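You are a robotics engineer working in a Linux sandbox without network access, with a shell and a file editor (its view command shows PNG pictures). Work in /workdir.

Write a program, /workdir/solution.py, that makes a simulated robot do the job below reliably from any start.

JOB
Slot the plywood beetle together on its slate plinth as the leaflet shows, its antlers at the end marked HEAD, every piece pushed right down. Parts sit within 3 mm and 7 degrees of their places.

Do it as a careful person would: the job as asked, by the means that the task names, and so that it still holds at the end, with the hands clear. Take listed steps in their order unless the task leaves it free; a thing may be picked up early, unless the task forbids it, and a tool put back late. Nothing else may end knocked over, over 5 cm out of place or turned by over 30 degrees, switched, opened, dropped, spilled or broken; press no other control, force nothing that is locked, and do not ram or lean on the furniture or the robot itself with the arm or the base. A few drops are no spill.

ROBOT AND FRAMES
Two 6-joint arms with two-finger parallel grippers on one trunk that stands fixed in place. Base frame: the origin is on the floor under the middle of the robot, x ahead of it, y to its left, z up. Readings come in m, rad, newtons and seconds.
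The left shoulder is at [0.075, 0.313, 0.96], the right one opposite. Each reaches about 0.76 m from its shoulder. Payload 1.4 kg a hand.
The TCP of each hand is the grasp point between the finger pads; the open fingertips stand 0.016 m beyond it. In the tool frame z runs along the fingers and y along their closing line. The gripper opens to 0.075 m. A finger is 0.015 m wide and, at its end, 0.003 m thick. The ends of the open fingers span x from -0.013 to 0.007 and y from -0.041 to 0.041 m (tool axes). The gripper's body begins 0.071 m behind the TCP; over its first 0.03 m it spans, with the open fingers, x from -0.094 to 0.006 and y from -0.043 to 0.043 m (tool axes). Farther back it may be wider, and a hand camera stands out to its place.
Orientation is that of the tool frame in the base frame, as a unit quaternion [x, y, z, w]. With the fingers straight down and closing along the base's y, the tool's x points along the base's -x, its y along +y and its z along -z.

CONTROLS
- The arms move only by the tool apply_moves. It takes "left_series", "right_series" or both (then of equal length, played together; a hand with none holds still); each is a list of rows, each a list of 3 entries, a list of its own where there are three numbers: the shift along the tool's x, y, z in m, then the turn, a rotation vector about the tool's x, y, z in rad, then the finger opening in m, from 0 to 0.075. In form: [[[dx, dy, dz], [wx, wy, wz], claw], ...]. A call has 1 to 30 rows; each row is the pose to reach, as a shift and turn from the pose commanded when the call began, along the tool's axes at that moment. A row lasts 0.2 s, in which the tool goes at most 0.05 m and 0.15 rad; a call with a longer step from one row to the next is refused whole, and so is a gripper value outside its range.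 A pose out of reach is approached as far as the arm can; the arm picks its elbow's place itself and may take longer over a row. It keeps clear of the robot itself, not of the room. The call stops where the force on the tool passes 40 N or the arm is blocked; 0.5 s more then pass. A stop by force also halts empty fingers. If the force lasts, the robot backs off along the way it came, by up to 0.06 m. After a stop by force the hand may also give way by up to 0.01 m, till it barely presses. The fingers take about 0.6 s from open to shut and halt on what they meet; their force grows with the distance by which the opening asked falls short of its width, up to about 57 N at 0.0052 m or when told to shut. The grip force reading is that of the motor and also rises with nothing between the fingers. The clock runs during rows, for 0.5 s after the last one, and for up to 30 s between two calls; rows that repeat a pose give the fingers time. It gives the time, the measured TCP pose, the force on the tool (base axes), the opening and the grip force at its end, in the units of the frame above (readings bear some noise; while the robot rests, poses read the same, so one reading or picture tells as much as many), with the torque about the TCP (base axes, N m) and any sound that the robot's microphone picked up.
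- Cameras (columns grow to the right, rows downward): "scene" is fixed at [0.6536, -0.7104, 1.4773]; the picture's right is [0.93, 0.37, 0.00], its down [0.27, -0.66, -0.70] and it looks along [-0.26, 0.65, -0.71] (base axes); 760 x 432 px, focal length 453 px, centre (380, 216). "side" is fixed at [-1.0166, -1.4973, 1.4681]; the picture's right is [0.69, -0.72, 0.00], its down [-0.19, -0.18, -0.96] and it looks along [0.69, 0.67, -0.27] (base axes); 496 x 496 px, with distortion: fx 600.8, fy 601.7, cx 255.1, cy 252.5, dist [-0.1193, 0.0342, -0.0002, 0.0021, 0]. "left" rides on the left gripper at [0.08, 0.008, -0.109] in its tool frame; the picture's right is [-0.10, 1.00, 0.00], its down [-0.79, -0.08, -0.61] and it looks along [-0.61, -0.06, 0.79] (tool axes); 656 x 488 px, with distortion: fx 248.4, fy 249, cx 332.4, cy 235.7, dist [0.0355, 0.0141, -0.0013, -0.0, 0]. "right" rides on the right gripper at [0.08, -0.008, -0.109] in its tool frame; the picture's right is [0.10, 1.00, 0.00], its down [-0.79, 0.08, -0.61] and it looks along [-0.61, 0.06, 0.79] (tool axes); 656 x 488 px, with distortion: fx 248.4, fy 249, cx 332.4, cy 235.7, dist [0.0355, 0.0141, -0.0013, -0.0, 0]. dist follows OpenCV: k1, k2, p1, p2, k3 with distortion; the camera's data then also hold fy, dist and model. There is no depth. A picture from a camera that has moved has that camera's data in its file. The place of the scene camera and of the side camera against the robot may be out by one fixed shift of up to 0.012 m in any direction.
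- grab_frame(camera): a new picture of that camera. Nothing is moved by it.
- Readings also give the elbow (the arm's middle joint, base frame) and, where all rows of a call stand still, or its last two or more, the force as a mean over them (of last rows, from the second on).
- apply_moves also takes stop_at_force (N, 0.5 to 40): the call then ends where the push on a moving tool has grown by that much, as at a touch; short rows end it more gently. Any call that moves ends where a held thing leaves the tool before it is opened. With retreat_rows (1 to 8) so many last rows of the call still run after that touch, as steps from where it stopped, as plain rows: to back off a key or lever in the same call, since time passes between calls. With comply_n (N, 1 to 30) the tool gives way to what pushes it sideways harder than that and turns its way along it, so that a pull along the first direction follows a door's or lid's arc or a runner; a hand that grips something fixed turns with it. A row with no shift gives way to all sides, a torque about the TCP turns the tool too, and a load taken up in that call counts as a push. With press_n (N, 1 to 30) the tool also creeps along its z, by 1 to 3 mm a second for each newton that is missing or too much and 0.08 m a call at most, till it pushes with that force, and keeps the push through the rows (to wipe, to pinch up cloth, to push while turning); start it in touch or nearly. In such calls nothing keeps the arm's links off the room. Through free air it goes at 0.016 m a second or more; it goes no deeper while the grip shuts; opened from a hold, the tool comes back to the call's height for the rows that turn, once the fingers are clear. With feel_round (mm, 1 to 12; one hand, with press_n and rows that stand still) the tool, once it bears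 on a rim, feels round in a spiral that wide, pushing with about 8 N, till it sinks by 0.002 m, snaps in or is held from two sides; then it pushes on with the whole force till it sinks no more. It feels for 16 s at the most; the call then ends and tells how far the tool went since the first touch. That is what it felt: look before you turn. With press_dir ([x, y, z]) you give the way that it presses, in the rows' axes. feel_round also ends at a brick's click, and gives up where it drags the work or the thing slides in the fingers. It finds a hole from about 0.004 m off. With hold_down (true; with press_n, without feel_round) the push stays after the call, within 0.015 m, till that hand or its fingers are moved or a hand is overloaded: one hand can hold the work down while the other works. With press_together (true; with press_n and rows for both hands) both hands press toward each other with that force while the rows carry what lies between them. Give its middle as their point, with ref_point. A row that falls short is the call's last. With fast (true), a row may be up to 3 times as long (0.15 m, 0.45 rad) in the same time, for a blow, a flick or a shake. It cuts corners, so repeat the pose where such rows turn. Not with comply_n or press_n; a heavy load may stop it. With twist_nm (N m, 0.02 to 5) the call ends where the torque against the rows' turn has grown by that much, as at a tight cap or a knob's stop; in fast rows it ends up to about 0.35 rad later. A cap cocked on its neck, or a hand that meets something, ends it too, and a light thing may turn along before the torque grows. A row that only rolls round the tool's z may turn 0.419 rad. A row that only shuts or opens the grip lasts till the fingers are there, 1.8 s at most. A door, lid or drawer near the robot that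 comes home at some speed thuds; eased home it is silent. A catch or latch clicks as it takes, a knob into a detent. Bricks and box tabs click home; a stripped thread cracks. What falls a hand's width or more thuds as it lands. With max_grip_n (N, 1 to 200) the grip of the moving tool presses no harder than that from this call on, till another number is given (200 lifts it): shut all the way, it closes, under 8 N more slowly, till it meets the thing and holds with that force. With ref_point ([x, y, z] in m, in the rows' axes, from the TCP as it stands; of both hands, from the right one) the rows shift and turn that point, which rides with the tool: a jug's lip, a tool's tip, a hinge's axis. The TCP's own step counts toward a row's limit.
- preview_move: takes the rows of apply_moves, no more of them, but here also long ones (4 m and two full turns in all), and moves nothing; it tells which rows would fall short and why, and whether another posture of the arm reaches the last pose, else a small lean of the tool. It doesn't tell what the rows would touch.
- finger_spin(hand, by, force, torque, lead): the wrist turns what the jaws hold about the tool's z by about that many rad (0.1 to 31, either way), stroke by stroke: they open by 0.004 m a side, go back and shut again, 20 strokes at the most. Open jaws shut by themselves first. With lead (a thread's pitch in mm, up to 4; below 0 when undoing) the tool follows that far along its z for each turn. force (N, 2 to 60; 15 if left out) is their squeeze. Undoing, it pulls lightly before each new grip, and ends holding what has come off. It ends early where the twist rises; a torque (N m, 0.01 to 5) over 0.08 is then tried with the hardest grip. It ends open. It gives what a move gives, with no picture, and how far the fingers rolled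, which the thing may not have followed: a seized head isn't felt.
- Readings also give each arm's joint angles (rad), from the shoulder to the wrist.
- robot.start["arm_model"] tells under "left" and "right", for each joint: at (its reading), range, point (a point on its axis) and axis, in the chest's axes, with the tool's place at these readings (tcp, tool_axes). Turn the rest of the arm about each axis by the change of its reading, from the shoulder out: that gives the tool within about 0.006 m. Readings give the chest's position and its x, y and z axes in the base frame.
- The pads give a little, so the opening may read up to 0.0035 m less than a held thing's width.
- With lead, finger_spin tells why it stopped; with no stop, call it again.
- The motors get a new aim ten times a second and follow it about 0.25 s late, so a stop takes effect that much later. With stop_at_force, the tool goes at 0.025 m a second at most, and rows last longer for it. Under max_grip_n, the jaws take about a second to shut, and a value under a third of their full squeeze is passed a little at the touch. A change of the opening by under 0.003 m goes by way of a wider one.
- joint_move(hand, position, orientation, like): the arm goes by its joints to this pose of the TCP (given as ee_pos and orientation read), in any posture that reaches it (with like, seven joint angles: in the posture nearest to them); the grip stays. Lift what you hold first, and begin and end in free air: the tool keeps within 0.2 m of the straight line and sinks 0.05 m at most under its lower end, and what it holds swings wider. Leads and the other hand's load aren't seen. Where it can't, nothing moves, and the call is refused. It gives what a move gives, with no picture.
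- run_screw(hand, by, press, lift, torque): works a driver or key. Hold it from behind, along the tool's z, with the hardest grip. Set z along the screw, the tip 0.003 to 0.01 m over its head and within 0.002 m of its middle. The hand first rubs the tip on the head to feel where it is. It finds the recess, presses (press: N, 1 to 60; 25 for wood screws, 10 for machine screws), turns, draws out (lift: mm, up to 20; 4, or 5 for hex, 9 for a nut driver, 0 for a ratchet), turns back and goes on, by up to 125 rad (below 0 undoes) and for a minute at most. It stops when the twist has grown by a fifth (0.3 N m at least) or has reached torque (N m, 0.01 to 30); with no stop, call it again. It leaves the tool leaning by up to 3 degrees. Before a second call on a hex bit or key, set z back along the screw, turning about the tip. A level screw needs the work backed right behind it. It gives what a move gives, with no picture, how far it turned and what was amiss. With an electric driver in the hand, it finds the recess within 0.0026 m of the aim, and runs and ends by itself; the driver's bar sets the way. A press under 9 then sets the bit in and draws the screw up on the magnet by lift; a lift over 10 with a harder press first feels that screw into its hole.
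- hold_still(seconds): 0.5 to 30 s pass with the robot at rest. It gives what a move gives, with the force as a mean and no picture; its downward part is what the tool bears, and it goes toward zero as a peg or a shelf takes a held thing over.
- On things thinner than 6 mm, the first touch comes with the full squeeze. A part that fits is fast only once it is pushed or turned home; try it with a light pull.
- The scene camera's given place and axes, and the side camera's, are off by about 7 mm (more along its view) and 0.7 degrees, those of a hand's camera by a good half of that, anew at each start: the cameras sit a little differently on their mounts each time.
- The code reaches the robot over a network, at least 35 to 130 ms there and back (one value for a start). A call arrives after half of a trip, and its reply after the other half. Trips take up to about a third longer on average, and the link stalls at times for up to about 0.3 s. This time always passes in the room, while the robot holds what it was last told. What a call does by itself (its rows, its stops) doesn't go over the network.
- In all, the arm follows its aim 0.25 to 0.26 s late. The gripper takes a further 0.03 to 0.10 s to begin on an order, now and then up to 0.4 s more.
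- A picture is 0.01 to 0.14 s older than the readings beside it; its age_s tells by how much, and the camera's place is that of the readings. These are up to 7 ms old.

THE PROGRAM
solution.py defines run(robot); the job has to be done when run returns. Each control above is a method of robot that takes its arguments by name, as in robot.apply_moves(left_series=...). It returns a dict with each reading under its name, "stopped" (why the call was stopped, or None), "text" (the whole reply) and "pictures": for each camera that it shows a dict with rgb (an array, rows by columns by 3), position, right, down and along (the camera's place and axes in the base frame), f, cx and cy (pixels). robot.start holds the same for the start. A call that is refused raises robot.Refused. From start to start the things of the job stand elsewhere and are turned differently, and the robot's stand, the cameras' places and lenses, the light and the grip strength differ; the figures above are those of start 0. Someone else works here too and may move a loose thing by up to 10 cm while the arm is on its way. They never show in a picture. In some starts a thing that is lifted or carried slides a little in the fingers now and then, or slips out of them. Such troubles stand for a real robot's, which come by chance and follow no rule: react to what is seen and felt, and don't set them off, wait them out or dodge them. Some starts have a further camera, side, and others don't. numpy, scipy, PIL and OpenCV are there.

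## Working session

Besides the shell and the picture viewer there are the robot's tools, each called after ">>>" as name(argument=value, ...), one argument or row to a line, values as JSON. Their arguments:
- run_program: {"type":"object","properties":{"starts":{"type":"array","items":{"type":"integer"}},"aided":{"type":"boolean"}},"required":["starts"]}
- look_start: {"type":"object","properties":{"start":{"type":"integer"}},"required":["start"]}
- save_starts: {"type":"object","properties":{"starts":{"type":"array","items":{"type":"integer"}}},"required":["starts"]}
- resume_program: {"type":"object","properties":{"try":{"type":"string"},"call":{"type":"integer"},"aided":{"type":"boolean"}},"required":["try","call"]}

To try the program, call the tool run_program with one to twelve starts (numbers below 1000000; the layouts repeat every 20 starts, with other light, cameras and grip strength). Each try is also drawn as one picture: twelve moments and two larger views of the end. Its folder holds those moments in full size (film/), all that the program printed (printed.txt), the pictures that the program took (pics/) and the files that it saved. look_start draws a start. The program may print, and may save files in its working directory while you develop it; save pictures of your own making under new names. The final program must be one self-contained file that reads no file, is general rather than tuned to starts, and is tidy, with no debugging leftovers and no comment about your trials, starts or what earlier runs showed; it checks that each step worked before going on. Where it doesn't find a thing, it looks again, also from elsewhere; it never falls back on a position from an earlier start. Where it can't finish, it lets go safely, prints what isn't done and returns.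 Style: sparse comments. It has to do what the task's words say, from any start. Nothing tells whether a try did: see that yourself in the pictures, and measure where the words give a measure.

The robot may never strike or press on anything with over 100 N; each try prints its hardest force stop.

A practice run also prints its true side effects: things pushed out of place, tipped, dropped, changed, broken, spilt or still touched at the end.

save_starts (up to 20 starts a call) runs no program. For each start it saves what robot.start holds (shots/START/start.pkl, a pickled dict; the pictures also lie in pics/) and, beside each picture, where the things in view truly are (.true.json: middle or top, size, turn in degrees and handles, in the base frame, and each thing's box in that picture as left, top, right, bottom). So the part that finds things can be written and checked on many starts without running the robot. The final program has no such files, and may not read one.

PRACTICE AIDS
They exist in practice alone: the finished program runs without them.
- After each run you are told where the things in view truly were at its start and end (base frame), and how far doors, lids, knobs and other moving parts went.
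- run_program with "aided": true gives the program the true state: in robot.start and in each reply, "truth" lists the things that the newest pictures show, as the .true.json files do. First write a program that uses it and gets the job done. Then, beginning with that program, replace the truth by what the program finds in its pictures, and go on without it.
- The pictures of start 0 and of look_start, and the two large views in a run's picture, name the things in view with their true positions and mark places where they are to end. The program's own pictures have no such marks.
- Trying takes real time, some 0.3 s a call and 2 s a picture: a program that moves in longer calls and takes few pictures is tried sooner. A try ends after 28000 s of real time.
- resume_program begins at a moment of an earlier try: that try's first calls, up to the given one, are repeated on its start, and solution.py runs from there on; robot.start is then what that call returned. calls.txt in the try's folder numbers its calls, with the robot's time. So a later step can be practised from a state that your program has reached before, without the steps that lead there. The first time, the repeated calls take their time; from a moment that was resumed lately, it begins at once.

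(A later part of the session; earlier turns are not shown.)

```bash
cd /workdir; cat src/i_plan.py
```

```text
TIP, LIFT, HOVER, PLAY = 0.016, 0.016, 0.01, 7 * DEG
STAND_FRONT, STAND_TOP = 0.155, 0.865
PICK_OPENING, LEAVE_OPENING = 0.03, 0.018
APRON, RELAY_COST, AWKWARD = 0.03, 10, 2
LEANS = np.array([0, 3, -3, 6, -6, 9, -9, 12, -12, 15, -15, 18, -18, 21, -21]) * DEG
# How far above its seat a piece first meets what carries it.
ENTRY = {"leg arch": 0.0103, "name plate": 0.0103, "spine": 0.02, "wing case": 0.032, "large rib": 0.042,
         "middle rib": 0.033, "neck shield": 0.03, "tail rib": 0.024, "head piece": 0.024, "antlers": 0.022}


def lattice(xs, ys, zs, step):
    axes = [np.linspace(a, b, int((b - a) / step) + 2) for a, b in (xs, ys, zs)]
    points = np.stack(np.meshgrid(*axes), -1).reshape(-1, 3)
    return points[((points == points.min(0)) | (points == points.max(0))).any(1)]


def finger_points():
    points = []
    for z in np.r_[16:-20:-4, -20:-71:-7]:
        t, a, b = (np.interp(-z, -FINGER[:, 0], FINGER[:, k]) for k in (1, 2, 3))
        points += [(x, y, z) for x in np.linspace(min(b, -8), max(a, 7), int((a - b) / 6) + 3) for y in (0, t)]
    return np.array(points) * MM


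FINGER_POINTS = finger_points()


@cache
def gripper_points(opening, pad=5):
    finger = FINGER_POINTS + opening / 2 * Y
    body = [lattice((-94, 7 + pad), (-43 - pad, 43 + pad), (-110, -71 + pad / 2), 12),
            lattice((-80, -8), (-36, 36), (-200, -110), 24), lattice((30, 104), (-30, 30), (-145, -92), 16)]
    return np.vstack([finger, finger * (1, -1, 1), np.vstack(body) * MM])


class Obstacles:
    """The things on the bench as obstacles."""

    def __init__(self, scene, without=(), pad=5):
        self.floor, self.pad = scene.bench.pose[2, 3], pad
        self.top, self.plates = self.floor + 0.03, []
        for piece in scene.pieces:
            if piece.at not in [p.at for p in without] and piece.place not in ("held", "lost"):
                self.add(piece.kind, piece.pose)
        self.boards = [(inv(s.pose), np.array(s.size) * MM / 2, (s.top + 10.5 * (s in scene.racks)) * MM) for s in scene.slabs]
        self.back = max(s.pose[0, 3] + s.size[0] * MM / 2 for s in scene.racks) + 0.02

    def add(self, kind, pose):
        self.plates = self.plates + [(kind, inv(pose), carry(pose, [0, 0, 0.03]))]
        self.top = max(self.top, carry(pose, kind.rim)[:, 2].max())

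    def including(self, kind, pose):
        room = copy(self)
        room.add(kind, pose)
        return room

    def clearance(self, points):
        height = points[:, 2] - self.floor
        gap = min(height.min(), 0.03, ((self.back + 0.5 * height - points[:, 0]) * 0.89).min())
        gap = min(gap, np.maximum(points[:, 0] - STAND_FRONT, points[:, 2] - STAND_TOP).min())
        points = points[points[:, 2] < self.top + 0.03]
        if not len(points):
            return gap
        for T, half, top in self.boards:
            local = carry(T, points)
            gap = min(gap, np.maximum((np.abs(local[:, :2]) - half).max(1), local[:, 2] - top).min())
        lo, hi = points.min(0), points.max(0)
        for kind, T, middle in self.plates:
            if np.linalg.norm(middle - middle.clip(lo, hi)) < kind.length * MM / 2 + 0.05:
                gap = min(gap, kind.distance(carry(T, points)).min())
        return gap


@cache
def grasps(kind):
    """Tool poses that pinch the sheet from above, their costs, and how far the sheet reaches up the fingers."""
    poses, costs, overlaps = [], [], []
    for tilt in np.arange(-60, 61, 6) * DEG:
        inward, across = np.array([np.sin(tilt), -np.cos(tilt)]), np.array([np.cos(tilt), np.sin(tilt)])
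        for offset in np.arange(-130, 131, 4 if kind.length < 200 else 7):
            ray = offset * across + np.arange(-150, 130)[:, None] * inward
            inside = kind.outside(*ray.T) < 0
            for depth in (11, 14, 19, 24) if inside.any() else ():
                tip = ray[inside.argmax()] + depth * inward
                pad = tip + np.outer([-5, 0, 5] * 3, across) - np.outer(np.repeat([1, 5, 8], 3), inward)
                if (kind.outside(*pad.T) > -0.5).any():
                    continue
                for side in (-1, 1):
                    y, z = side * Y, np.insert(inward, 1, 0)
                    poses.append(frame(np.array([np.cross(y, z), y, z]).T, np.insert(tip - 16 * inward, 1, 0) * MM))
                    costs.append((tilt / (25 * DEG)) ** 2 + (pad[4, 0] / 30) ** 2 + (24 - depth) / 8)
                    covered = kind.outside(*carry(poses[-1], FINGER_POINTS)[:, ::2].T / MM) < 0
                    overlaps.append(TIP - FINGER_POINTS[covered, 2].min(initial=TIP))
    return np.array(poses), np.array(costs), np.array(overlaps)


def strain(hand, poses, least=0.005):
    """What it costs to hold these poses: infinite beyond the arm's limits, small well inside them."""
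    q = hand.tool.joints_for(poses)
    slack, spare = hand.chain.slack(q), hand.chain.spare(q)
    cost = ((least + 0.015 - spare).clip(0) / 0.007) ** 2 + ((0.3 - slack).clip(0) / 0.2) ** 2
    return np.where((spare > least) & (slack > 0.07), cost, np.inf)


def tipping(lean):
    return lean if abs(lean) < PLAY else 2 * DEG * np.sign(lean)


def leaned(poses, lean):
    """Grasps of a piece that tips over within its play in the groove; the hand leans on by the rest."""
    play = tipping(lean)
    tipped = frame(p=0.004 * Z) @ spin(0, play) @ frame(p=-0.004 * Z) @ poses
    out = spin(0, lean - play) @ tipped
    pads = (0, 0, TIP / 2, 1)
    out[..., 3] += tipped @ pads - out @ pads
    return out


def raised(hand, pose, points, height):
    """Joints for the same pose lifted clear of the bench, drawn in where the arm is too short for that."""
    pose = lifted(pose, max(height - carry(pose, points)[:, 2].min(), 0))
    inward = (hand.chain.root - pose[:3, 3]) * (1, 1, 0)
    q = hand.tool.joints_for(np.array([shifted(pose, inward * k) for k in np.arange(0, 0.5, 0.005)]))
    return q[np.argmax(hand.chain.spare(q) > 0.013)].clip(*(hand.chain.limits + (0.08, -0.08)).T)


def rise_clearance(hand, pose, points, room):
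    path = np.linspace(hand.tool.joints_for(pose), raised(hand, pose, points, room.top + 0.02), 6)[:-1]
    return min(room.clearance(carry(T, points)) for T in hand.tool.pose_for(path))


def way_out(hand, tool, kind, pose, opening, room):
    """Where the open fingers go, within the sheet's plane, to be free of it; None if there is no way."""
    points, best = gripper_points(opening, room.pad), (np.inf, None)
    fingers = carry(inv(pose) @ tool, FINGER_POINTS)[:, ::2] / MM
    for angle in np.array([0, 25, -25, 50, -50]) * DEG:
        way = np.array([np.sin(angle), np.cos(angle)])
        travel = next((s for s in range(16, 90, 4) if kind.outside(*(fingers + s * way).T).min() > 9), None)
        if travel is None:
            continue
        path = np.array([shifted(tool, pose[:3, ::2][:, :2] @ way * travel * MM * k) for k in (0.33, 0.66, 1)])
        cost = strain(hand, path).max() + travel / 20 + abs(angle)
        if cost < best[0] and min(room.clearance(carry(T, points)) for T in path) > 0.002:
            if rise_clearance(hand, path[-1], points, room.including(kind, pose)) > 0.002:
                best = cost, path[-1]
    return best[1]


def pick_costs(hand, piece):
    """For every grasp of a standing piece: the cost, and the lean of the hand that brings it within reach."""
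    poses, _, overlaps = grasps(piece.kind)
    costs = []
    for lean in LEANS:
        tool = piece.pose @ leaned(poses, lean)
        skew = overlaps * abs(lean - tipping(lean))
        costs.append(np.maximum(strain(hand, tool), strain(hand, lifted(tool, LIFT))) + (lean / (5 * DEG)) ** 2 + (skew / 0.006) ** 2)
    return np.min(costs, 0), LEANS[np.argmin(costs, 0)]


def seat_costs(hand, piece, seat, poses):
    tool = seat @ poses
    return np.maximum(strain(hand, tool, 0.008), strain(hand, lifted(tool, ENTRY[piece.name] + HOVER), 0.008))


def can_pick(hand, piece, grasp, lean, room):
    tool = piece.pose @ leaned(grasp, lean)
    load = np.vstack([gripper_points(0.006, room.pad), carry(inv(grasp), piece.kind.rim)])
    return (room.clearance(carry(tool, gripper_points(PICK_OPENING, room.pad))) > 0.003
            and rise_clearance(hand, lifted(tool, LIFT), load, room) > 0.001
            and way_out(hand, tool, piece.kind, piece.pose, PICK_OPENING, room) is not None)


def can_seat(hand, piece, grasp, seat, room):
    tool, entry = seat @ grasp, lifted(seat @ grasp, ENTRY[piece.name] + HOVER)
    load = np.vstack([gripper_points(0.006, room.pad), carry(inv(grasp), piece.kind.rim)])
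    return (room.clearance(carry(tool, gripper_points(LEAVE_OPENING, room.pad))) > 0.002
            and room.clearance(carry((tool + entry) / 2, gripper_points(0.006, room.pad))) > 0.003
            and rise_clearance(hand, entry, load, room) > 0.001
            and way_out(hand, tool, piece.kind, seat, LEAVE_OPENING, room) is not None)


def postures(piece, seat):
    """The ways a piece may go into a seat, with their costs; the name plate may lean within its play."""
    leans = (0, -3, 3) if piece.name == "name plate" else (0,)
    return [(abs(lean), seat @ spin(2, flip * np.pi) @ spin(0, lean * DEG))
            for flip in range(1 + piece.kind.symmetric) for lean in leans]


Route = namedtuple("Route", "cost piece hand grasp lean seat")


def takes(hand, piece):
    poses, base, _ = grasps(piece.kind)
    costs, leans = pick_costs(hand, piece)
    return poses, base + costs, leans


def direct_route(scene, piece, seat):
    """The cheapest way for one hand to take a standing piece and set it into its seat."""
    routes = []
    for hand in scene.hands:
        poses, picking, leans = takes(hand, piece)
        for extra, way in postures(piece, seat):
            costs = extra + picking + seat_costs(hand, piece, scene.plinth.pose @ way, poses)
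            routes += [Route(costs[i], piece, hand, poses[i], leans[i], way) for i in np.flatnonzero(np.isfinite(costs))]
    found = []
    for extra, pad in ((0, 5), (6, 0)):
        room = Obstacles(scene, [piece], pad)
        for route in sorted(routes, key=lambda r: r.cost)[:4000]:
            if found and route.cost + extra > found[0].cost:
                break
            if (can_seat(route.hand, piece, route.grasp, scene.plinth.pose @ route.seat, room)
                    and can_pick(route.hand, piece, route.grasp, route.lean, room)):
                found = [route._replace(cost=route.cost + extra)]
    return found[0] if found else None


def awkward(scene):
    """Whether some seat is within easy reach of neither hand."""
    for name, seat in sum(STEPS, []):
        piece = next(p for p in scene.pieces if p.name == name)
        poses, costs, _ = grasps(piece.kind)
        best = min((costs + seat_costs(hand, piece, scene.plinth.pose @ way, poses)).min()
                   for hand in scene.hands for _, way in postures(piece, seat))
        if best > AWKWARD:
            return True
    return False


def free_spots(scene, piece, room):
    """Upright poses on the bare bench between the racks."""
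    corners = np.vstack([carry(rack.pose, rack.solid.corners) for rack in scene.racks])
    front, (right, left) = corners[:, 0].min(), sorted(rack.pose[1, 3] for rack in scene.racks)
    ends = np.outer(np.linspace(-0.5, 0.5, 5), X) * piece.kind.length * MM
    spots = [frame(turn(Z * yaw), (x, y, room.floor)) for x in np.arange(front - APRON, front + 0.2, 0.02)
             for y in np.arange(right, left, 0.02) for yaw in np.arange(12) * np.pi / 12]
    feet = np.array([carry(spot, ends) for spot in spots])
    free = feet[..., 0].min(1) > front - APRON - 0.001
    for T, half, _ in room.boards:
        free &= (np.abs(carry(T, feet)[..., :2]) - half).max(-1).min(1) > 0.02
    for kind, _, middle in room.plates:
        free &= np.linalg.norm(feet - middle, axis=-1).min(1) > 0.05
    return np.array(spots)[free]


def some(costs, test, count=24):
    """The cheapest few that pass a test, taken in ever longer strides for the sake of variety."""
    order, chosen, k = np.argsort(costs)[:np.isfinite(costs).sum()], [], 0
    while k < len(order) and len(chosen) < count:
        passed = test(order[k])
        chosen += [order[k]] * bool(passed)
        k += 1 + passed * len(chosen)
    return chosen


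def spot_costs(hand, piece, spots, poses, costs):
    """For each spot the cheapest of these grasps, with the piece either way round."""
    ways = np.array([spin(2, flip * np.pi) for flip in (0, 1)])
    table = costs + seat_costs(hand, piece, spots[:, None, None] @ ways[:, None], poses)
    return table.reshape(len(spots), -1).min(1), np.unravel_index(table.reshape(len(spots), -1).argmin(1), table.shape[1:])


def relay_route(scene, piece, seat):
    """A route to a spot on the bench from which the piece can be taken anew and set into its seat."""
    room = Obstacles(scene, [piece], 0)
    spots, (poses, base, _) = free_spots(scene, piece, room), grasps(piece.kind)
    onward, routes = np.full(len(spots), np.inf), []
    for hand in scene.hands:
        for extra, way in postures(piece, seat):
            costs = extra + base + seat_costs(hand, piece, scene.plinth.pose @ way, poses)
            fit = some(costs, lambda i: can_seat(hand, piece, poses[i], scene.plinth.pose @ way, room), 8)
            if fit and len(spots):
                onward = np.minimum(onward, spot_costs(hand, piece, spots, poses[fit], costs[fit])[0])
    spots, onward = spots[np.isfinite(onward)], onward[np.isfinite(onward)]
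    for hand in scene.hands if len(spots) else ():
        _, costs, leans = takes(hand, piece)
        fit = some(costs, lambda i: can_pick(hand, piece, poses[i], leans[i], room))
        if fit:
            total, (flips, picks) = spot_costs(hand, piece, spots, poses[fit], costs[fit])
            routes += [Route(c, piece, hand, poses[fit[i]], leans[fit[i]], spot @ spin(2, flip * np.pi))
                       for c, spot, flip, i in zip(total + onward, spots, flips, picks) if np.isfinite(c)]
    there = copy(piece)
    usable = (r for r in sorted(routes, key=lambda r: r.cost) if can_seat(r.hand, piece, r.grasp, r.seat, room))
    for route, _ in zip(usable, range(8)):
        there.pose = route.seat
        if direct_route(scene, there, seat):
            return route._replace(cost=route.cost + RELAY_COST)
    return None


def lookouts(hand, other, room, kind, pose, drop):
    """Joint angles from which a hand sees a piece face on, now and once it has sunk by drop; the best first."""
    rng = np.random.default_rng(1)
    q = rng.uniform((-1.3, -2.4, 0.3, 0.5, -0.7, -1.8), (1.3, -0.2, 2.4, 1.7, 0.7, 1.8), (40000, 6))
    q[:, 3] -= q[:, 1] + q[:, 2]
    q = np.vstack([hand.q, q[hand.chain.slack(q) > 0.15]])
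    cameras = hand.tool.pose_for(q) @ inv(hand.pose) @ hand.camera.pose
    reach = 0.4 * kind.length * MM
    rays = carry(pose, [(-reach, 0, 0), (reach, 0, 0), (0, 0, 0.03), (0, 0, -drop)]) - cameras[:, None, :3, 3]
    local = rays @ cameras[:, :3, :3]
    u, v = np.abs(local[..., 0]) / local[..., 2], local[..., 1] / local[..., 2]
    free = (local[..., 2] > 0.1) & (u < 1.0) & (v > -0.75) & ((v < -0.12) | ((u > 0.5) & (v < 0.15)))
    ray = rays.mean(1)
    distance = np.linalg.norm(ray, axis=1)
    facing, dip = np.abs(ray @ pose[:3, 1]) / distance, -ray[:, 2] / distance
    balls, radii = hand.balls(q)
    roomy = (balls[:, 8:, 0] - radii[8:]).min(1) > STAND_FRONT - 0.02
    fit = np.flatnonzero(free.all(1) & (facing > 0.3) & (dip > 0.2) & roomy)
    cost = (distance / 0.2) ** 2 / facing + 4 * (dip - 0.5) ** 2
    cost[0] *= 0.7
    rim = carry(pose, kind.rim[np.linspace(0, len(kind.rim) // 2, 20).astype(int)]) - drop * Z
    cost = cost[fit] / (0.03 + in_sight(cameras[fit, :3, 3], rim, room, other, drop).mean(1))
    cost += 0.3 * np.abs(q[fit] - hand.q).max(1)
    return q[fit[np.argsort(cost)]], np.sort(cost)


def in_sight(eyes, points, room, hand, drop):
    """Which points each eye sees past the pieces and past an arm that has sunk by drop."""
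    rays = points - eyes[:, None]
    seen = np.ones(rays.shape[:2], bool)
    for kind, T, _ in room.plates:
        a, d = carry(T, eyes)[:, None], rays @ T[:3, :3].T
        t = -a[..., 1] / (d[..., 1] + 1e-9)
        hit = (a + t.clip(0, 1)[..., None] * d) / MM
        seen &= (t < 0) | (t > 0.98) | (kind.outside(hit[..., 0], hit[..., 2]) > 0)
    for middle, radius in zip(*(np.delete(a, 9, 0) for a in hand.balls(hand.q))):
        to = (middle - drop * Z - eyes)[:, None]
        t = ((to * rays).sum(-1) / (rays ** 2).sum(-1)).clip(0, 1)
        seen &= np.linalg.norm(to - t[..., None] * rays, axis=-1) > 0.8 * radius
    return seen
```

```bash
cd /workdir; cat src/j_skill.py src/k_fitting.py src/m_job.py
```

```text
IN_HAND = spread((1.5, 0.15, 1.5), (0.25, 1.2, 0.25))
SLIDE = spread((1.5, 0, 2.5), (0, 1.5, 0))
# How far a seated piece may stand off its seat within its play.
SLACK = {"leg arch": spread((0.5, 0.4, 0.4), (1.5, 0.3, 0.3)), "spine": spread((1, 0.5, 0.7), (0.7, 0.5, 0.3)),
         "name plate": spread((0.4, 0.4, 0.4), (2, 0.3, 0.4)), "wing case": spread((0.6, 0.5, 0.5), (1.5, 0.5, 0.8))}
RIB_SLACK = spread((0.3, 0.4, 0.4), (1.2, 0.7, 1.5))
SOFT_GRIP = 4
RESTLESS = spread((0.5, 0.5, 0.3), (0.05, 0.05, 0.1))
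# Places of the left hand for looking over the bench: x, y, z, and its pitch and yaw in degrees.
SURVEY = [(0.38, 0.2, 1.04, 13, 0), (0.45, 0.24, 1.02, 22, 25), (0.42, 0.16, 1.0, 10, -60),
          (0.34, 0.1, 1.0, 10, -20), (0.4, 0.36, 1.0, 8, -30), (0.48, 0.1, 0.98, 15, -35)]


def note(*words):
    pass


class Skills:
    def __init__(self, robot):
        self.scene = Scene(robot)
        self.belief, self.hands = self.scene.belief, self.scene.hands

    def look(self, hand):
        view = self.scene.picture(hand)
        note("before look", self, hand, view)
        match = self.fit(hand, view)
        note("look", self, hand, view, match)
        return match

    def fit(self, hand, view):
        scene, things = self.scene, self.scene.things()
        for slab in scene.slabs:
            slab.loosen(RESTLESS)
        match = scene.best_match(view, hand, things, [None])
        if match.share(*things) < 0.45:
            again = scene.best_match(view, hand, things, [self.belief.draw(1.5) for _ in range(4)])
            match = max(match, again, key=lambda m: m.score)
        for piece in (h.piece for h in self.hands if h.piece):
            if match.count(piece) > 25 and match.share(piece) < 0.4:
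                steps = [(x, 0, -z, 0, 0, 0) for x, z in ((0, 4), (0, 8), (0, 13), (-6, 5), (6, 5), (0, -5))]
                match = self.refit(hand, view, match, piece, 3 * SLIDE, np.array(steps) * MM)
        if match.share(*things) > 0.35:
            self.belief.accept(match)
        return match

    def refit(self, hand, view, match, body, sd, steps):
        """Try whether the picture fits clearly better with one body shifted."""
        kept, starts = self.belief.P.copy(), np.tile(match.x, (len(steps), 1))
        starts[:, body.at] += steps
        body.loosen(sd)
        again = self.scene.best_match(view, hand, self.scene.things(), starts, 5.0)
        self.belief.P = kept
        note("refit", body.name, "%.1f" % (again.score - match.score), (again.x - match.x)[body.at] / MM)
        return again if again.score > match.score + 4 else match

    def survey(self):
        scene = self.scene
        for k, (x, y, z, pitch, yaw) in enumerate(SURVEY):
            if k >= 3 and all(slab.found for slab in scene.slabs):
                break
            for hand in self.hands:
                R = turn(Z * hand.outward * yaw * DEG) @ turn(-Y * pitch * DEG) @ DOWN
                q = hand.chain.solve(frame(R, (x, hand.outward * y, z)))
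                if hand.gap(hand.arc(hand.q, q), hand.other).min() < 0.05:
                    hand.other.swing(hand.other.chain.solve(frame(DOWN, (0.28, -0.45 * hand.outward, 0.99))))
                hand.swing(q, opening=WIDE, rest=1)
                view = scene.picture(hand)
                scene.fit_fingers(view, hand)
                seen = scene.search(view, hand)
                note("survey", k, hand.side, [slab.name for slab in seen])
        return all(slab.found for slab in scene.slabs)

    def load_points(self, hand):
        points = gripper_points(max(hand.opening, 0.006))
        if hand.piece:
            points = np.vstack([points, carry(inv(hand.pose) @ hand.piece.pose, hand.piece.kind.rim)])
        return points

    def stops(self, hand, pose):
        """Joint angles that lead over everything on the bench to this pose, and the room they leave the other arm."""
        points, room = self.load_points(hand), Obstacles(self.scene)
        for margin in (0.02, 0.04, 0.07, 0.11):
            a, b = (raised(hand, p, points, room.top + margin) for p in (hand.pose, pose))
            if all(room.clearance(carry(T, points)) > 0.012 for T in hand.tool.pose_for(hand.arc(a, b))):
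                break
        stops = [a, b, hand.tool.joints_for(pose)]
        path = np.vstack([hand.arc(u, v) for u, v in zip([hand.q] + stops, stops)])
        return stops, hand.gap(path, hand.other).min()

    def travel(self, hand, pose, **options):
        """Go over everything to a pose, with the other hand out of the way."""
        for attempt in range(3):
            if attempt or self.stops(hand, pose)[1] < 0.04 + 0.04 * bool(hand.piece):
                self.park(hand.other)
            if hand.swing(*self.stops(hand, pose)[0], rest=1, **options):
                return
        raise Stuck(f"the {hand.side} arm is held up on its way")

    def park(self, hand):
        """Draw a hand back to its own side, after the other one if that is in its way."""
        poses = {h: frame(DOWN, (0.25, 0.48 * h.outward, 0.97)) for h in self.hands}
        own, others = (self.stops(h, poses[h])[1] for h in (hand, hand.other))
        for h in [hand.other] * int(own < min(others, 0.03)) + [hand, hand]:
            if np.linalg.norm(h.pose[:3, 3] - poses[h][:3, 3]) > 0.04:
                h.swing(*self.stops(h, poses[h])[0])

    def watch(self, hand, piece, drop=0.0):
        """Bring a free hand to where its camera sees the piece."""
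        room, body = Obstacles(self.scene, [piece]), gripper_points(WIDE)
        top = room.top if piece.place == "held" else Obstacles(self.scene).top
        for q, cost in zip(*lookouts(hand, hand.other, room, piece.kind, piece.pose, drop)):
            points = carry(hand.tool.pose_for(q), body)
            if hand.gap(q, hand.other) > 0.05 and points[:, 2].min() > top + 0.025 and room.clearance(points) > 0.025:
                if np.array_equal(q, hand.q):
                    return True
                stops, gap = self.stops(hand, hand.tool.pose_for(q))
                if gap > 0.035:
                    note("watch", "%.1f" % cost, q)
                    return hand.swing(*stops, rest=2, opening=WIDE)
        return False

    def grasp(self, route, opening=PICK_OPENING):
        """Close the fingers on a standing piece; False if it isn't there."""
        piece, hand = route.piece, route.hand
        grasp = lambda: piece.pose @ leaned(route.grasp, route.lean)
        away = way_out(hand, grasp(), piece.kind, piece.pose, opening, Obstacles(self.scene, [piece], 0))
        above = inv(grasp()) @ (lifted(grasp(), 0.03) if away is None else away)
        self.travel(hand, grasp() @ above, opening=opening)
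        match = self.look(hand)
        if match.count(piece) > 25 and match.share(piece) < 0.2:
            return False
        for attempt in range(3):
            hand.approach(grasp() @ (above if attempt == 0 else twist(untwist(above) / 2)), grasp())
            miss = hand.pose[:3, 3] - grasp()[:3, 3]
            note("grasp miss", miss / MM, hand.drift / MM)
            hand.learn(miss)
            if np.abs(miss).max() < 0.0025:
                break
        hand.grip(0, 6, max_grip_n=SOFT_GRIP if abs(route.lean) > PLAY else 200)
        note("width", hand.width)
        if not 0.003 < hand.width < 0.012:
            hand.grip(opening)
            hand.line(grasp() @ above, 0.008)
            return False
        piece.off[3] += tipping(route.lean)
        self.belief.refresh()
        self.take_up(hand, piece)
        return True

    def pick(self, route):
        hand, piece = route.hand, route.piece
        home = piece.parent, piece.local
        if not self.grasp(route):
            return False
        if abs(route.lean) > PLAY:
            return self.coax(hand, home[0].pose @ home[1], route)
        hand.line(lifted(hand.pose, LIFT + 0.003), 0.006)
        return True

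    def coax(self, hand, home, route):
        """Draw a piece from its groove with slanting fingers. Their squeeze would cock it against the rails,
        so it stays soft, and the hand bears outward as much as keeps the piece upright."""
        grasp, pads = home @ leaned(route.grasp, route.lean), Z * TIP / 2
        out, outward, upward = np.sign(route.lean) * home[:3, 1], 0.3 * SOFT_GRIP, 0
        for _ in range(14):
            gone = carry(hand.pose, pads) - carry(grasp, pads)
            note("coax", "%.1f %.1f behind %.1f up %.1f" % (outward, upward, -gone @ out / MM, gone[2] / MM), hand.width, hand.force)
            if gone[2] > LIFT + 0.003 and hand.width < 0.0064:
                break
            if gone[2] < 0.008:
                outward -= 120 * gone @ out
            upward += 0.8 * (abs(gone @ out) < 0.003 or gone[2] > 0.008)
            aim = hand.nearby([lifted(grasp, gone[2] + 0.005 * (upward > 0))])[0]
            hand.follow(np.linspace(hand.aim, aim + hand.wind(outward * out + upward * Z, carry(hand.pose, pads)), 4)[1:], onward=True)
        hand.grip(0, 3, max_grip_n=200)
        note("width", hand.width)
        hand.piece.loosen(2 * SLIDE)
        return True

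    def take_up(self, hand, piece):
        """From now on the piece rides with the hand, flat between the pads."""
        held = inv(hand.pose) @ piece.pose
        normal = held[:3, 1] * np.sign(held[1, 1])
        pads = frame(p=Z * TIP / 2)
        held = pads @ frame(turn(np.cross(normal, Y))) @ inv(pads) @ held
        held[1, 3] = 0
        piece.place, hand.piece = "held", piece
        piece.put(hand.tool, held, IN_HAND)

    def observe(self, hand, drop):
        """Look at a held piece from both hands; returns the hand that sees it best."""
        hand.piece.loosen(SLIDE)
        eye = hand.other if self.watch(hand.other, hand.piece, drop) else hand
        for viewer in dict.fromkeys([eye, hand]):
            self.look(viewer)
        return eye

    def let_go(self, hand, opening, place, parent, local, sd):
        piece, room = hand.piece, Obstacles(self.scene, pad=0)
        hand.grip(opening, 3)
        piece.place, hand.piece = place, None
        piece.put(parent, local, sd)
        away = way_out(hand, hand.pose, piece.kind, piece.pose, opening, room)
        hand.line(lifted(hand.pose, 0.03) if away is None else away, 0.008, rest=1)

    def set_down(self, hand, spot):
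        """Stand the held piece on the bench."""
        piece, bench = hand.piece, self.scene.bench
        goal = lambda z: lifted(spot, z + bench.pose[2, 3] - spot[2, 3]) @ inv(piece.pose) @ hand.pose
        self.travel(hand, goal(0.025))
        self.observe(hand, 0.025)
        hand.approach(goal(0.02), goal(0.003), goal(-0.004))
        hand.ease()
        note("set down", untwist(inv(spot) @ piece.pose) / MM, hand.force)
        place = lifted(upright(piece.pose), bench.pose[2, 3] - piece.pose[2, 3])
        self.let_go(hand, PICK_OPENING, "loose", bench, inv(bench.pose) @ place, spread((1.5, 1.5, 0.3), (0.3, 0.2, 1.5)))
        self.look(hand.other)

    def jostle(self):
        for piece in self.scene.seated():
            self.belief.fade(piece.at, 0.7, SLACK.get(piece.name, RIB_SLACK))
        self.belief.refresh()
CARRIERS = {"leg arch": "plinth", "name plate": "plinth", "spine": "leg arch", "wing case": "large rib"}
HOME = 0.0025


class Fitting:
    """A held piece on its way into its seat."""

    def __init__(self, skills, hand, seat):
        self.skills, self.scene, self.hand, self.piece, self.seat = skills, skills.scene, hand, hand.piece, seat
        self.entry, self.carrier = ENTRY[self.piece.name], CARRIERS.get(self.piece.name, "spine")
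        self.eye = hand
        # Beyond the outer legs a plain push would tip the beetle, so there it aims inward.
        self.overhang = max(abs(seat[0, 3]) - LEG_STATIONS[-1] * MM, 0) / 0.042
        self.inward = -np.sign(seat[0, 3]) * self.overhang * self.scene.plinth.pose[:3, 0]

    def target(self):
        """The seat, shifted along with the slots of the pieces that carry it."""
        plinth, seat, shifts = self.scene.plinth, self.seat, []
        for other in self.scene.seated(self.carrier):
            along = seat[:3, 0]
            crossing = seat[:3, 3] + along * ((other.seat[:3, 3] - seat[:3, 3]) @ along) + Z * self.entry * 0.7
            shifts.append(carry(other.pose @ inv(other.seat), crossing) - carry(plinth.pose, crossing))
        return shifted(plinth.pose @ seat, (np.mean(shifts, 0) if shifts else 0) - 0.0005 * self.inward)

    def goal(self, height):
        return lifted(self.target(), height) @ inv(self.piece.pose) @ self.hand.pose

    def said(self):
        return untwist(inv(self.target()) @ self.piece.pose) / MM

    @property
    def height(self):
        return self.piece.pose[2, 3] - self.target()[2, 3]

    @property
    def aside(self):
        return (self.piece.pose[:3, 3] - self.target()[:3, 3]) * (1, 1, 0)

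    @property
    def yaw(self):
        return rotvec(self.piece.pose[:3, :3] @ self.target()[:3, :3].T)[2]

    def run(self):
        self.skills.travel(self.hand, self.goal(self.entry + HOVER))
        self.eye = self.skills.observe(self.hand, self.entry + HOVER)
        level = self.entry
        for attempt in range(14):
            if self.enter(level, attempt):
                if self.drive():
                    return True
                level = min(self.height, self.entry)
        return False

    def enter(self, level, attempt):
        """Come down on the level where the piece may catch; True once it is past."""
        hand, gentle = self.hand, self.overhang > 0.6
        hand.approach(self.goal(level + 0.014), self.goal(level + 0.003), self.goal(level - (0.006 if gentle else 0.009)))
        note("peck", self.said(), hand.force, hand.drift / MM)
        if self.height < level - 0.004:
            return True
        landed = self.height
        if landed > level + 0.003 or attempt % 3 == 1:
            self.piece.loosen(SLIDE / 2)
            self.skills.look(self.eye)
        self.skills.look(hand)
        note("seen", self.said())
        if self.height < level - 0.003:
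            return True
        hand.learn(self.aside, Z * self.yaw)
        return (self.carrier == "plinth" or attempt > 1) and not gentle and self.height < level + 0.003 and self.work(5)

    def work(self, cycles):
        """Twist the piece under a light push until it sinks."""
        level = self.height
        for cycle in range(cycles):
            if np.linalg.norm(self.aside) > 0.003:
                break
            force = (-400 * self.aside).clip(-1, 1) + 3.5 * self.inward - 4 * Z
            swing = (0.035, 0.05, 0.065)[min(cycle, 2)] if self.carrier == "plinth" else 0.03
            self.hand.wiggle(force, self.piece.pose[:3, 3], -self.yaw, swing)
            note("wiggled", self.said(), self.hand.force)
            if self.height < level - 0.0035:
                self.hand.ease()
                return True
        return False

    def drive(self):
        """Lower the piece along its slot and press it home; True if it is seen to be there."""
        hand, gentle = self.hand, self.overhang > 0.6
        while self.height > (0.008 if gentle else 0.004):
            before = self.height
            if np.linalg.norm(self.aside) > 0.0012:
                hand.learn(0.6 * self.aside)
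            hand.go_on(self.goal(max(before - (0.009 if gentle else 0.015), 0.003 if gentle else -0.004)))
            note("down", self.said(), hand.force)
            if before - self.height < 0.0015:
                break
        if self.height < 0.0105 or not gentle:
            self.press()
            if 0.003 < self.height < 0.0105:
                self.press()
        if self.settled():
            return True
        if self.height < 0.0105:
            self.work(2)
            self.press()
            return self.settled()
        self.skills.look(hand)
        return False

    def press(self):
        force = 5.5 * self.inward - (10 - 4 * self.overhang) * Z
        self.hand.push(force, carry(self.piece.pose, 0.012 * Z), np.clip(self.height, 0, 0.009))
        note("pressed", self.said(), self.hand.force)

    def settled(self):
        self.hand.ease()
        self.piece.loosen(SLIDE / 2)
        self.skills.jostle()
        self.skills.look(self.eye)
        note("seen", self.said())
        return self.height < HOME

    def tow(self, distance):
        """Pull the plinth toward the robot by the leg that stands in it, no harder than it takes."""
        hand, plinth = self.hand, self.scene.plinth
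        start, force, done = self.piece.pose, 4, 0
        grasp = inv(start) @ hand.pose
        while done < distance - 0.003 and force < 22:
            wind = hand.wind(-force * X - (1 + 0.1 * force) * Z, carry(self.piece.pose, 0.01 * Z))
            aim = hand.nearby([shifted(start, -min(done + 0.008, distance) * X) @ grasp])[0] + wind
            hand.follow(np.linspace(hand.aim, aim, 4)[1:], onward=True)
            before, done = done, start[0, 3] - self.piece.pose[0, 3]
            note("tow", "%.1f %.1f" % (force, done / MM), untwist(inv(start) @ self.piece.pose) / MM, hand.force)
            force += 0.7 * (done - before < 0.003)
        hand.ease()
        moved = upright(self.piece.pose) @ inv(upright(start)) @ plinth.pose
        moved[2, 3] = plinth.pose[2, 3]
        plinth.put(plinth.parent, inv(plinth.parent.pose) @ moved, spread((4, 4, 0), (0, 0, 2)))
        self.piece.loosen(SLIDE)
        for viewer in (self.eye, hand):
            self.skills.look(viewer)
        return self.drive()

    def release(self):
        piece, scene = self.piece, self.scene
        spine = scene.seated("spine") if self.carrier not in ("plinth", "leg arch") else []
        parent, local = (spine[0], inv(spine[0].seat) @ self.seat) if spine else (scene.plinth, self.seat)
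        piece.seat = self.seat
        self.skills.let_go(self.hand, LEAVE_OPENING, "seated", parent, local, SLACK.get(piece.name, RIB_SLACK) + spread((0, 0, 1), 0))
        self.skills.jostle()
        self.skills.look(self.eye)
        note("seated", piece.name, piece.off / MM, piece.sd / MM)
class Job(Skills):
    def plan(self, name, seat):
        """The route for the next move toward a seat, and whether it leads there."""
        pieces = [p for p in self.scene.pieces if p.name == name and p.place in ("rack", "loose")]
        pieces = [p for p in pieces if p.place == "loose"] or pieces
        for planner in (direct_route, relay_route):
            routes = [route for route in (planner(self.scene, piece, seat) for piece in pieces) if route]
            if routes:
                return min(routes, key=lambda route: route.cost), planner is direct_route
        raise Stuck(f"the {name} cannot be brought to its seat")

    def fill(self, name, seat):
        for _ in range(3):
            route, direct = self.plan(name, seat)
            note("=====", name, route.hand.side, direct, "cost %.1f lean %.0f tilt %.0f" % (route.cost, route.lean / DEG, np.arcsin(route.grasp[0, 2]) / DEG), route.grasp[:3, 3] / MM)
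            if not self.pick(route):
                raise Stuck(f"the {name} is not where it was")
            if not direct:
                self.set_down(route.hand, route.seat)
                continue
            fitting = Fitting(self, route.hand, route.seat)
            if not fitting.run():
                raise Stuck(f"the {name} does not go in")
            if not self.scene.seated() and awkward(self.scene):
                fitting.tow(0.036)
            return fitting.release()
        raise Stuck(f"the {name} does not get to its seat")

    def build(self):
        if not all(slab.found for slab in self.scene.slabs) and not self.survey():
            raise Stuck("the plinth or a rack is not to be seen")
        for name, seat in sum(STEPS, [])[len(self.scene.seated()):]:
            note("checkpoint", self)
            self.fill(name, seat)
        note("checkpoint", self)
        for hand in self.hands:
            self.park(hand)
```

```bash
cd /workdir; cat dev/lib.py dev/driver.py dev/x1.py dev/toy.py dev/toyx.py dev/sm dev/lg dev/ov.py dev/d2.py dev/ed.py
```

```text
import glob as _g,os,sys,pickle,json,time
os.environ.setdefault('OMP_NUM_THREADS','1');os.environ.setdefault('OPENBLAS_NUM_THREADS','1')
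for _f in sorted(_g.glob('/workdir/src/[a-z]_*.py')): exec(compile(open(_f).read(),_f,'exec'))
from vw import g,sheet,lab
np.set_printoptions(precision=2,suppress=True,linewidth=200)
class Fake:
    def __init__(s,st): s.start=pickle.load(open(f'/workdir/shots/{st}/start.pkl','rb'))
def truth(st): return json.load(open(f'/workdir/shots/{st}/pics/000_scene.true.json'))['things']
def overlay(v,bodies,wanted,z=2,crop=None,p=.7):
    u,vv=np.meshgrid(np.arange(v.w*z)/z,np.arange(v.h*z)/z)
    U=np.stack([u,vv],-1)
    if crop: U=U[int(crop[1]*z):int(crop[3]*z),int(crop[0]*z):int(crop[2]*z)]
    im=np.ascontiguousarray(g((255*v.sample(U)**(1/GAMMA)).clip(0,255)[:,:,::-1],p))
    if wanted:
        uv=v.edge_points(bodies,wanted,3)[2]
        if crop: uv=uv-crop[:2]
        for a in uv: cv2.circle(im,tuple(np.round(a*z*16).astype(int)),8,(0,255,0),-1,cv2.LINE_AA,4)
    return im
def yawof(T): return np.arctan2(T[1,0],T[0,0])/DEG
LAY={0:(0,0),1:(0,-50),2:(-50,0),3:(-150,0),4:(-200,0),5:(-50,-50),6:(-150,50),7:(-50,50),8:(-50,-50),9:(-50,50),10:(-50,50),11:(-100,0),12:(0,50),13:(-100,50),14:(-150,0),15:(-100,0),16:(-50,-50),17:(-50,-50),18:(-100,0),19:(0,0)}
PL={0:(.522,.025,-163),1:(.534,-.021,101),2:(.474,.017,-83),3:(.405,.01,-100),4:(.319,.029,70),5:(.495,-.029,-113),6:(.377,.069,-87),7:(.469,.128,171),8:(.491,-.039,-80),9:(.49,.071,-114),10:(.47,.051,31),11:(.419,.044,26),12:(.548,.075,-99),13:(.468,.078,-91),14:(.392,.005,-93),15:(.426,.015,-88),16:(.478,-.094,-178),17:(.467,.003,-177),18:(.39,.008,-93),19:(.522,.07,-165)}
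def ideal(st):
    S=Scene(Fake(st));ox,oy=LAY[st]
    S.racks[0].put(S.bench,frame(p=[.545+ox*MM,-.279+oy*MM,0]),ANYWHERE*0);S.racks[1].put(S.bench,frame(p=[.545+ox*MM,.3025+oy*MM,0]),ANYWHERE*0)
    S.plinth.put(S.bench,frame(turn(Z*PL[st][2]*DEG),[*PL[st][:2],0]),ANYWHERE*0)
    for s in S.slabs: s.found=True
    return S
COUNT=[0];LOGF=[None];T0=time.time()
class Counted:
    def __init__(s,r,n=0): s.r,s.n,s.start,s.last=r,n,r.start,None
    def __getattr__(s,k):
        f=getattr(s.r,k)
        if k=='Refused': return f
        def call(**a):
            s.n+=1;s.last=r=f(**a)
            t=' '.join(l for l in r['text'].split('\n') if l.strip() and not l.strip().startswith(('clock','left_','right_','chest','stops so far','truth')) and 'joints allow' not in l)
            if k!='grab_frame' and (t or r.get('stopped')): note('!!',k,s.n,r.get('stopped'),t[:260])
            return r
        return call
REG={}
for _n,_k in KINDS.items(): REG['k'+_n]=_k;REG['s'+_n]=_k.solid
class _P(pickle.Pickler):
    def persistent_id(s,o):
        if isinstance(o,(Counted,Fake)): return 'robot'
        if isinstance(o,(Kind,Solid)): return next((n for n,v in REG.items() if v is o),None)
def dump(o,path): _P(open(path,'wb')).dump(o)
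def load(path,robot=None):
    u=pickle.Unpickler(open(path,'rb'));u.persistent_load=lambda n:robot if n=='robot' else REG[n];return u.load()
def show(K,h,v,tag='',z=1.5,crop=None):
    S=K.scene;v.pose=h.camera.pose;th=S.things()
    if crop is None:
        f=h.other.piece or h.piece
        c=np.array([330,160]) if f is None or f is h.piece else v.project(carry(inv(v.pose),f.pose[:3,3])).clip((200,150),(456,338))
        crop=(int(c[0])-200,int(c[1])-150,int(c[0])+200,int(c[1])+150)
    return lab(overlay(v,S.bodies(th),th,z=z,crop=crop),tag)
def note(*w):
    if LOGF[0] is None: LOGF[0]=open('log.txt','w')
    if w[0]=='before look':
        COUNT[0]+=1;_,K,h,v=w;tag=sys._getframe(2).f_code.co_name;dump((K,h,{k:x for k,x in v.picture.items()},tag),'k%03d.pkl'%COUNT[0]);return
    if w[0]=='checkpoint':
        K=w[1];k=len(K.scene.seated());n=K.hands[0].robot.n;dump((K,n),'c%02d.pkl'%k);w=('#####',k,'call',n,'cpu %.0f'%time.process_time())
    if w[0]=='look':
        _,K,h,v,m=w;tag=sys._getframe(2).f_code.co_name;th=K.scene.things();held=h.piece or h.other.piece
        low=['%s %.2f/%d'%(b.name,m.share(b),m.count(b)) for b in th if m.count(b)>40 and m.share(b)<.35]
        w=('LOOK',COUNT[0],h.side[0],tag,'%.2f/%d'%(m.share(*th),m.count(*th)))+(('held %.2f/%d'%(m.share(held),m.count(held)),held.off/MM) if held else ())+tuple(low)
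        tr=h.robot.last.get('truth') if getattr(h.robot,'last',None) else None
        if tr and held:
            c=carry(held.pose,[held.kind.outline[:,0].mean()*0,0,held.kind.height*MM/2]);d=min((np.array(t['centre'])-c for t in tr),key=np.linalg.norm);w+=('true',d/MM)
    with np.printoptions(precision=1): print('%4d'%(time.time()-T0),*w,file=LOGF[0],flush=True)
def relook(run,i,**k):
    K,h,pic,tag=load(f'/workdir/runs/{run}/k{i:03d}.pkl');v=View(pic);m=K.fit(h,v);return K,h,v,m,tag
import sys; sys.path.insert(0,'/workdir/dev')
from lib import *
RESUME={}
def run(robot):
    robot=Counted(robot);st=int(os.getcwd().split('start')[1].split('_')[0])
    import lib;lib.SOFT_GRIP=(3,6)[st//20%2]
    if st in RESUME:
        K,robot.n=load('/workdir/runs/'+RESUME[st],robot)
    else:
        K=Job(robot)
    try: K.build();print('done')
    except (Stuck,Slipped) as e:
        note('END',repr(e));print(repr(e),len(K.scene.seated()))
        for h in K.hands: K.look(h)
import sys; sys.path.insert(0,'/workdir/dev')
import lib
from lib import *
def run(robot):
    robot=Counted(robot);st=int(os.getcwd().split('start')[1].split('_')[0])
    lib.SOFT_GRIP=(3,7)[st//20%2]
    K=Job(robot);K.survey();S=K.scene
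    def err(h,p):
        r=robot.grab_frame(camera=h.side);c=carry(p.pose,[0,0,p.kind.height*MM/2])
        if 'truth' not in r: return np.zeros(3),0
        t=min(r['truth'],key=lambda t:np.linalg.norm(t['centre']-c));return t['centre']-c,t['tilt']
    for k,p in enumerate(sorted([p for p in S.pieces if p.pose[0,3]>.64],key=lambda p:p.name!='spine')):
      try:
        h=K.hands[int(p.pose[1,3]<0)];poses,costs,leans=takes(h,p);room=Obstacles(S,[p],0)
        i=next(i for i in np.argsort(costs) if can_pick(h,p,poses[i],leans[i],room))
        r=Route(costs[i],p,h,poses[i],leans[i],None)
        note('=====',p.name,lib.SOFT_GRIP,'cost %.1f lean %.0f tilt %.0f overlap %.0f'%(r.cost,r.lean/DEG,np.arcsin(r.grasp[0,2])/DEG,grasps(p.kind)[2][i]/MM),r.grasp[:3,3]/MM)
        home=p.pose.copy();loc=p.local
        if not K.grasp(r): note('no pick');continue
        e0,t0=err(h,p);note('gripped',e0/MM,t0)
        K.coax(h,p.rack.pose@loc if 0 else (S.racks[0] if p.name=='spine' else S.racks[1]).pose@loc,r)
        e1,t1=err(h,p);note('RESULT slip',(e1-e0)/MM,t1,'risen %.1f'%((p.pose[2,3]-home[2,3])/MM))
        K.travel(h,shifted(h.pose,[-.12,.2*h.outward,.06]));e1,t1=err(h,p);note('RESULT carried',(e1-e0)/MM,t1,h.width)
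      except (Stuck,Slipped) as e: note('END',repr(e))
      h.piece=None;p.place='lost';h.grip(.03,4,max_grip_n=200)
from lib import *
class Toy:
    class Refused(Exception): pass
    def __init__(s,st,events=None):
        s.start=Fake(st).start;s.S=ideal(st);s.cmd={h.side:h.chain.pose(h.q) for h in s.S.hands};s.w={k:.075 for k in s.cmd};s.n=0;s.events=events or (lambda s:None);s.rng=np.random.default_rng(0)
        s.H={h.side:h for h in s.S.hands}
    def reply(s,stopped=None):
        r=dict(stopped=stopped,text='')
        for k,h in s.H.items():
            T=h.chain.pose(h.q);r.update({k+'_ee_pos':T[:3,3].tolist(),k+'_orientation':Rotation.from_matrix(T[:3,:3]).as_quat().tolist(),k+'_width':s.w[k],k+'_ft_force':[0,0,0],k+'_joint angles':[0]*7})
            for pair in (h.fingers,h.masks):
                for f,sg in zip(pair,(-1,1)): f.local=frame(p=sg*s.w[k]/2*Y)
        return r
    def floor(s,p):
        loc=inv(s.S.plinth.pose)@p.pose
        for name,seat in sum(STEPS,[]):
            if name==p.name and np.linalg.norm((loc-seat)[:2,3])<.008: return (s.S.plinth.pose@seat)[2,3]
        return .74
    def goto(s,h,T):
        q=h.chain.solve(T)
        if h.chain.slack(q)<0 or q[2]<0.01: note('TOY out of reach',q)
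        h.tool.q=h.q.clip(q-FRICTION,q+FRICTION);h.tool.lean=np.tanh((q-h.q)/(.5*FRICTION));s.S.belief.refresh()
        if h.piece:
            d=s.floor(h.piece)-h.piece.pose[2,3]
            if d>0 and abs(h.piece.pose[2,2])>.9: h.tool.q=h.nearby([lifted(h.pose,d)])[0];s.S.belief.refresh()
    def apply_moves(s,max_grip_n=None,**a):
        (k,rows),=a.items();k=k[:-7];h=s.H[k];o=s.cmd[k];last=o;assert 1<=len(rows)<=30
        for d,w,c in rows:
            T=o@twist(np.r_[d,w]);st=untwist(inv(last)@T);assert np.linalg.norm(st[:3])<.05 and np.linalg.norm(st[3:])<.15 and 0<=c<=.075;last=T
            s.goto(h,T)
            if c<.005 and not h.piece and s.w[k]>.005:
                for p in s.S.pieces:
                    if p.kind.distance(carry(inv(p.pose)@h.pose,[[0,0,.01]]))[0]<.006 and abs(p.pose[:3,1]@h.pose[:3,1])>.9:
                        Skills.take_up(None,h,p);break
            if c>.008 and h.piece:
                p=h.piece;h.piece=None
                if p.parent is h.tool:
                    T2=frame(turn(Z*yawof(p.pose)*DEG),[*p.pose[:2,3],s.floor(p)]);p.put(s.S.plinth,inv(s.S.plinth.pose)@T2,IN_GROOVE);p.place='seated'
            s.w[k]=max(c,.0055*bool(h.piece))
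        s.cmd[k]=last;s.n+=1;s.events(s);return s.reply()
    def joint_move(s,hand,position,orientation,like):
        s.cmd[hand]=frame(Rotation.from_quat(orientation).as_matrix(),position);s.goto(s.H[hand],s.cmd[hand]);return s.reply()
    def hold_still(s,seconds): return s.reply()
    def grab_frame(s,camera):
        h=s.H[camera];T=h.chain.pose(h.q)@h.camera.local;p=dict(s.start['pictures'][camera],position=T[:3,3],right=T[:3,0],down=T[:3,1],along=T[:3,2],dist=[0]*5);p['fy']=p['f']
        v=View(p);v.pose=h.camera.pose;B=s.S.slabs+s.S.pieces+[b for x in s.S.hands for b in x.fingers+[x.palm]]+[s.S.bench]
        big=copy(v);big.f,big.c,big.w,big.h=2*v.f,2*v.c+.5,2*v.w,2*v.h
        ids,_,col,_=big.render(B);im=cv2.resize(np.nan_to_num(col,nan=200)[ids].astype(np.float32),(v.w,v.h),interpolation=cv2.INTER_AREA)
        p['rgb']=(cv2.GaussianBlur(im,(0,0),.6)+s.rng.normal(size=im.shape)*2).clip(0,255).astype(np.uint8)
        return dict(pictures={camera:p},text='',stopped=None)
if __name__=='__main__':
    os.makedirs('/tmp/toy'+sys.argv[1],exist_ok=True);os.chdir('/tmp/toy'+sys.argv[1])
    K=Job(Counted(Toy(int(sys.argv[1]))))
    try: K.build();print('done')
    except (Stuck,Slipped) as e: print(repr(e))
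from toy import *
import importlib
os.makedirs('/tmp/toy_start'+sys.argv[2],exist_ok=True);os.chdir('/tmp/toy_start'+sys.argv[2])
importlib.import_module(sys.argv[1]).run(Toy(int(sys.argv[2])))
#!/bin/bash
for d in /workdir/runs/$1*; do echo "== $(basename $d) $(tail -n1 $d/log.txt | cut -c1-5)s $(grep '#####' $d/log.txt | tail -n1 | cut -c11-)"
awk 'function out(){if(n)printf "%s p%d w%d%s | ",n,p,w,x} /=====/{out(); s=$0; sub(/.*===== /,"",s); split(s,a," "); n=a[1]; if(s~/False/)n=n"(relay)"; if(match(s,/lean -?[1-9][0-9]*/))n=n"/"substr(s,RSTART+5,RLENGTH-5); p=0;w=0;x=""} / peck /{p++} /wiggled/{w++} /refit/{x=x" R"} END{out();print ""}' $d/log.txt; grep -E '!!|END' $d/log.txt | cut -c1-200 | head -5; done
#!/bin/bash
grep -v 'None [a-z]* joints allow' /workdir/runs/$1*/log.txt | cut -c1-${2:-170}
from lib import *
run=[r for r in sorted(os.listdir('/workdir/runs')) if r.startswith(sys.argv[1])][0];ims=[]
for i in sys.argv[2:]:
    full=i.endswith('f');K,h,v,m,tag=relook(run,int(i.rstrip('f')))
    ims.append(show(K,h,v,'%s %s %s'%(i,h.side,tag),**(dict(z=.92,crop=(0,0,656,488)) if full else {})))
sheet(ims,2 if len(ims)<5 else 3)
from lib import *
def sim(st):
    K=Job(Fake(st));K.scene=S=ideal(st);K.belief=S.belief;K.hands=S.hands;out=[]
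    for name,seat in sum(STEPS,[]):
        t=time.time()
        try:
            r,d=K.plan(name,seat);txt=''
            if not d:
                r.piece.place='loose';r.piece.put(S.bench,inv(S.bench.pose)@r.seat,IN_GROOVE);txt='RELAY(%s%.0f l%.0f %.2f,%.2f)'%(r.hand.side[0],r.cost,r.lean/DEG,*r.seat[:2,3]);r,d=K.plan(name,seat)
            txt+='%s%.0f'%(r.hand.side[0],r.cost)+('/%.0f'%(r.lean/DEG) if r.lean else '');p=r.piece;seat=r.seat
        except Stuck: txt='NONE:'+name;p=[p for p in S.pieces if p.name==name and p.place!='seated'][0]
        p.place='seated';p.seat=seat;p.put(S.plinth,seat,IN_GROOVE);t=time.time()-t
        out.append(txt+('[%.0fs]'%t if t>4 else ''))
    print(st,*out,flush=True)
for st in sys.argv[1:]: sim(int(st))
def sub(f,a,b,n=1):
    f='/workdir/'+f;s=open(f).read();assert s.count(a)>=1,(f,a);open(f,'w').write(s.replace(a,b) if n==0 else s.replace(a,b,n))
def span(f,a,b,new):
    f='/workdir/'+f;s=open(f).read();i=s.index(a);j=s.index(b,i+1) if b else len(s);open(f,'w').write(s[:i]+new+s[j:])
```

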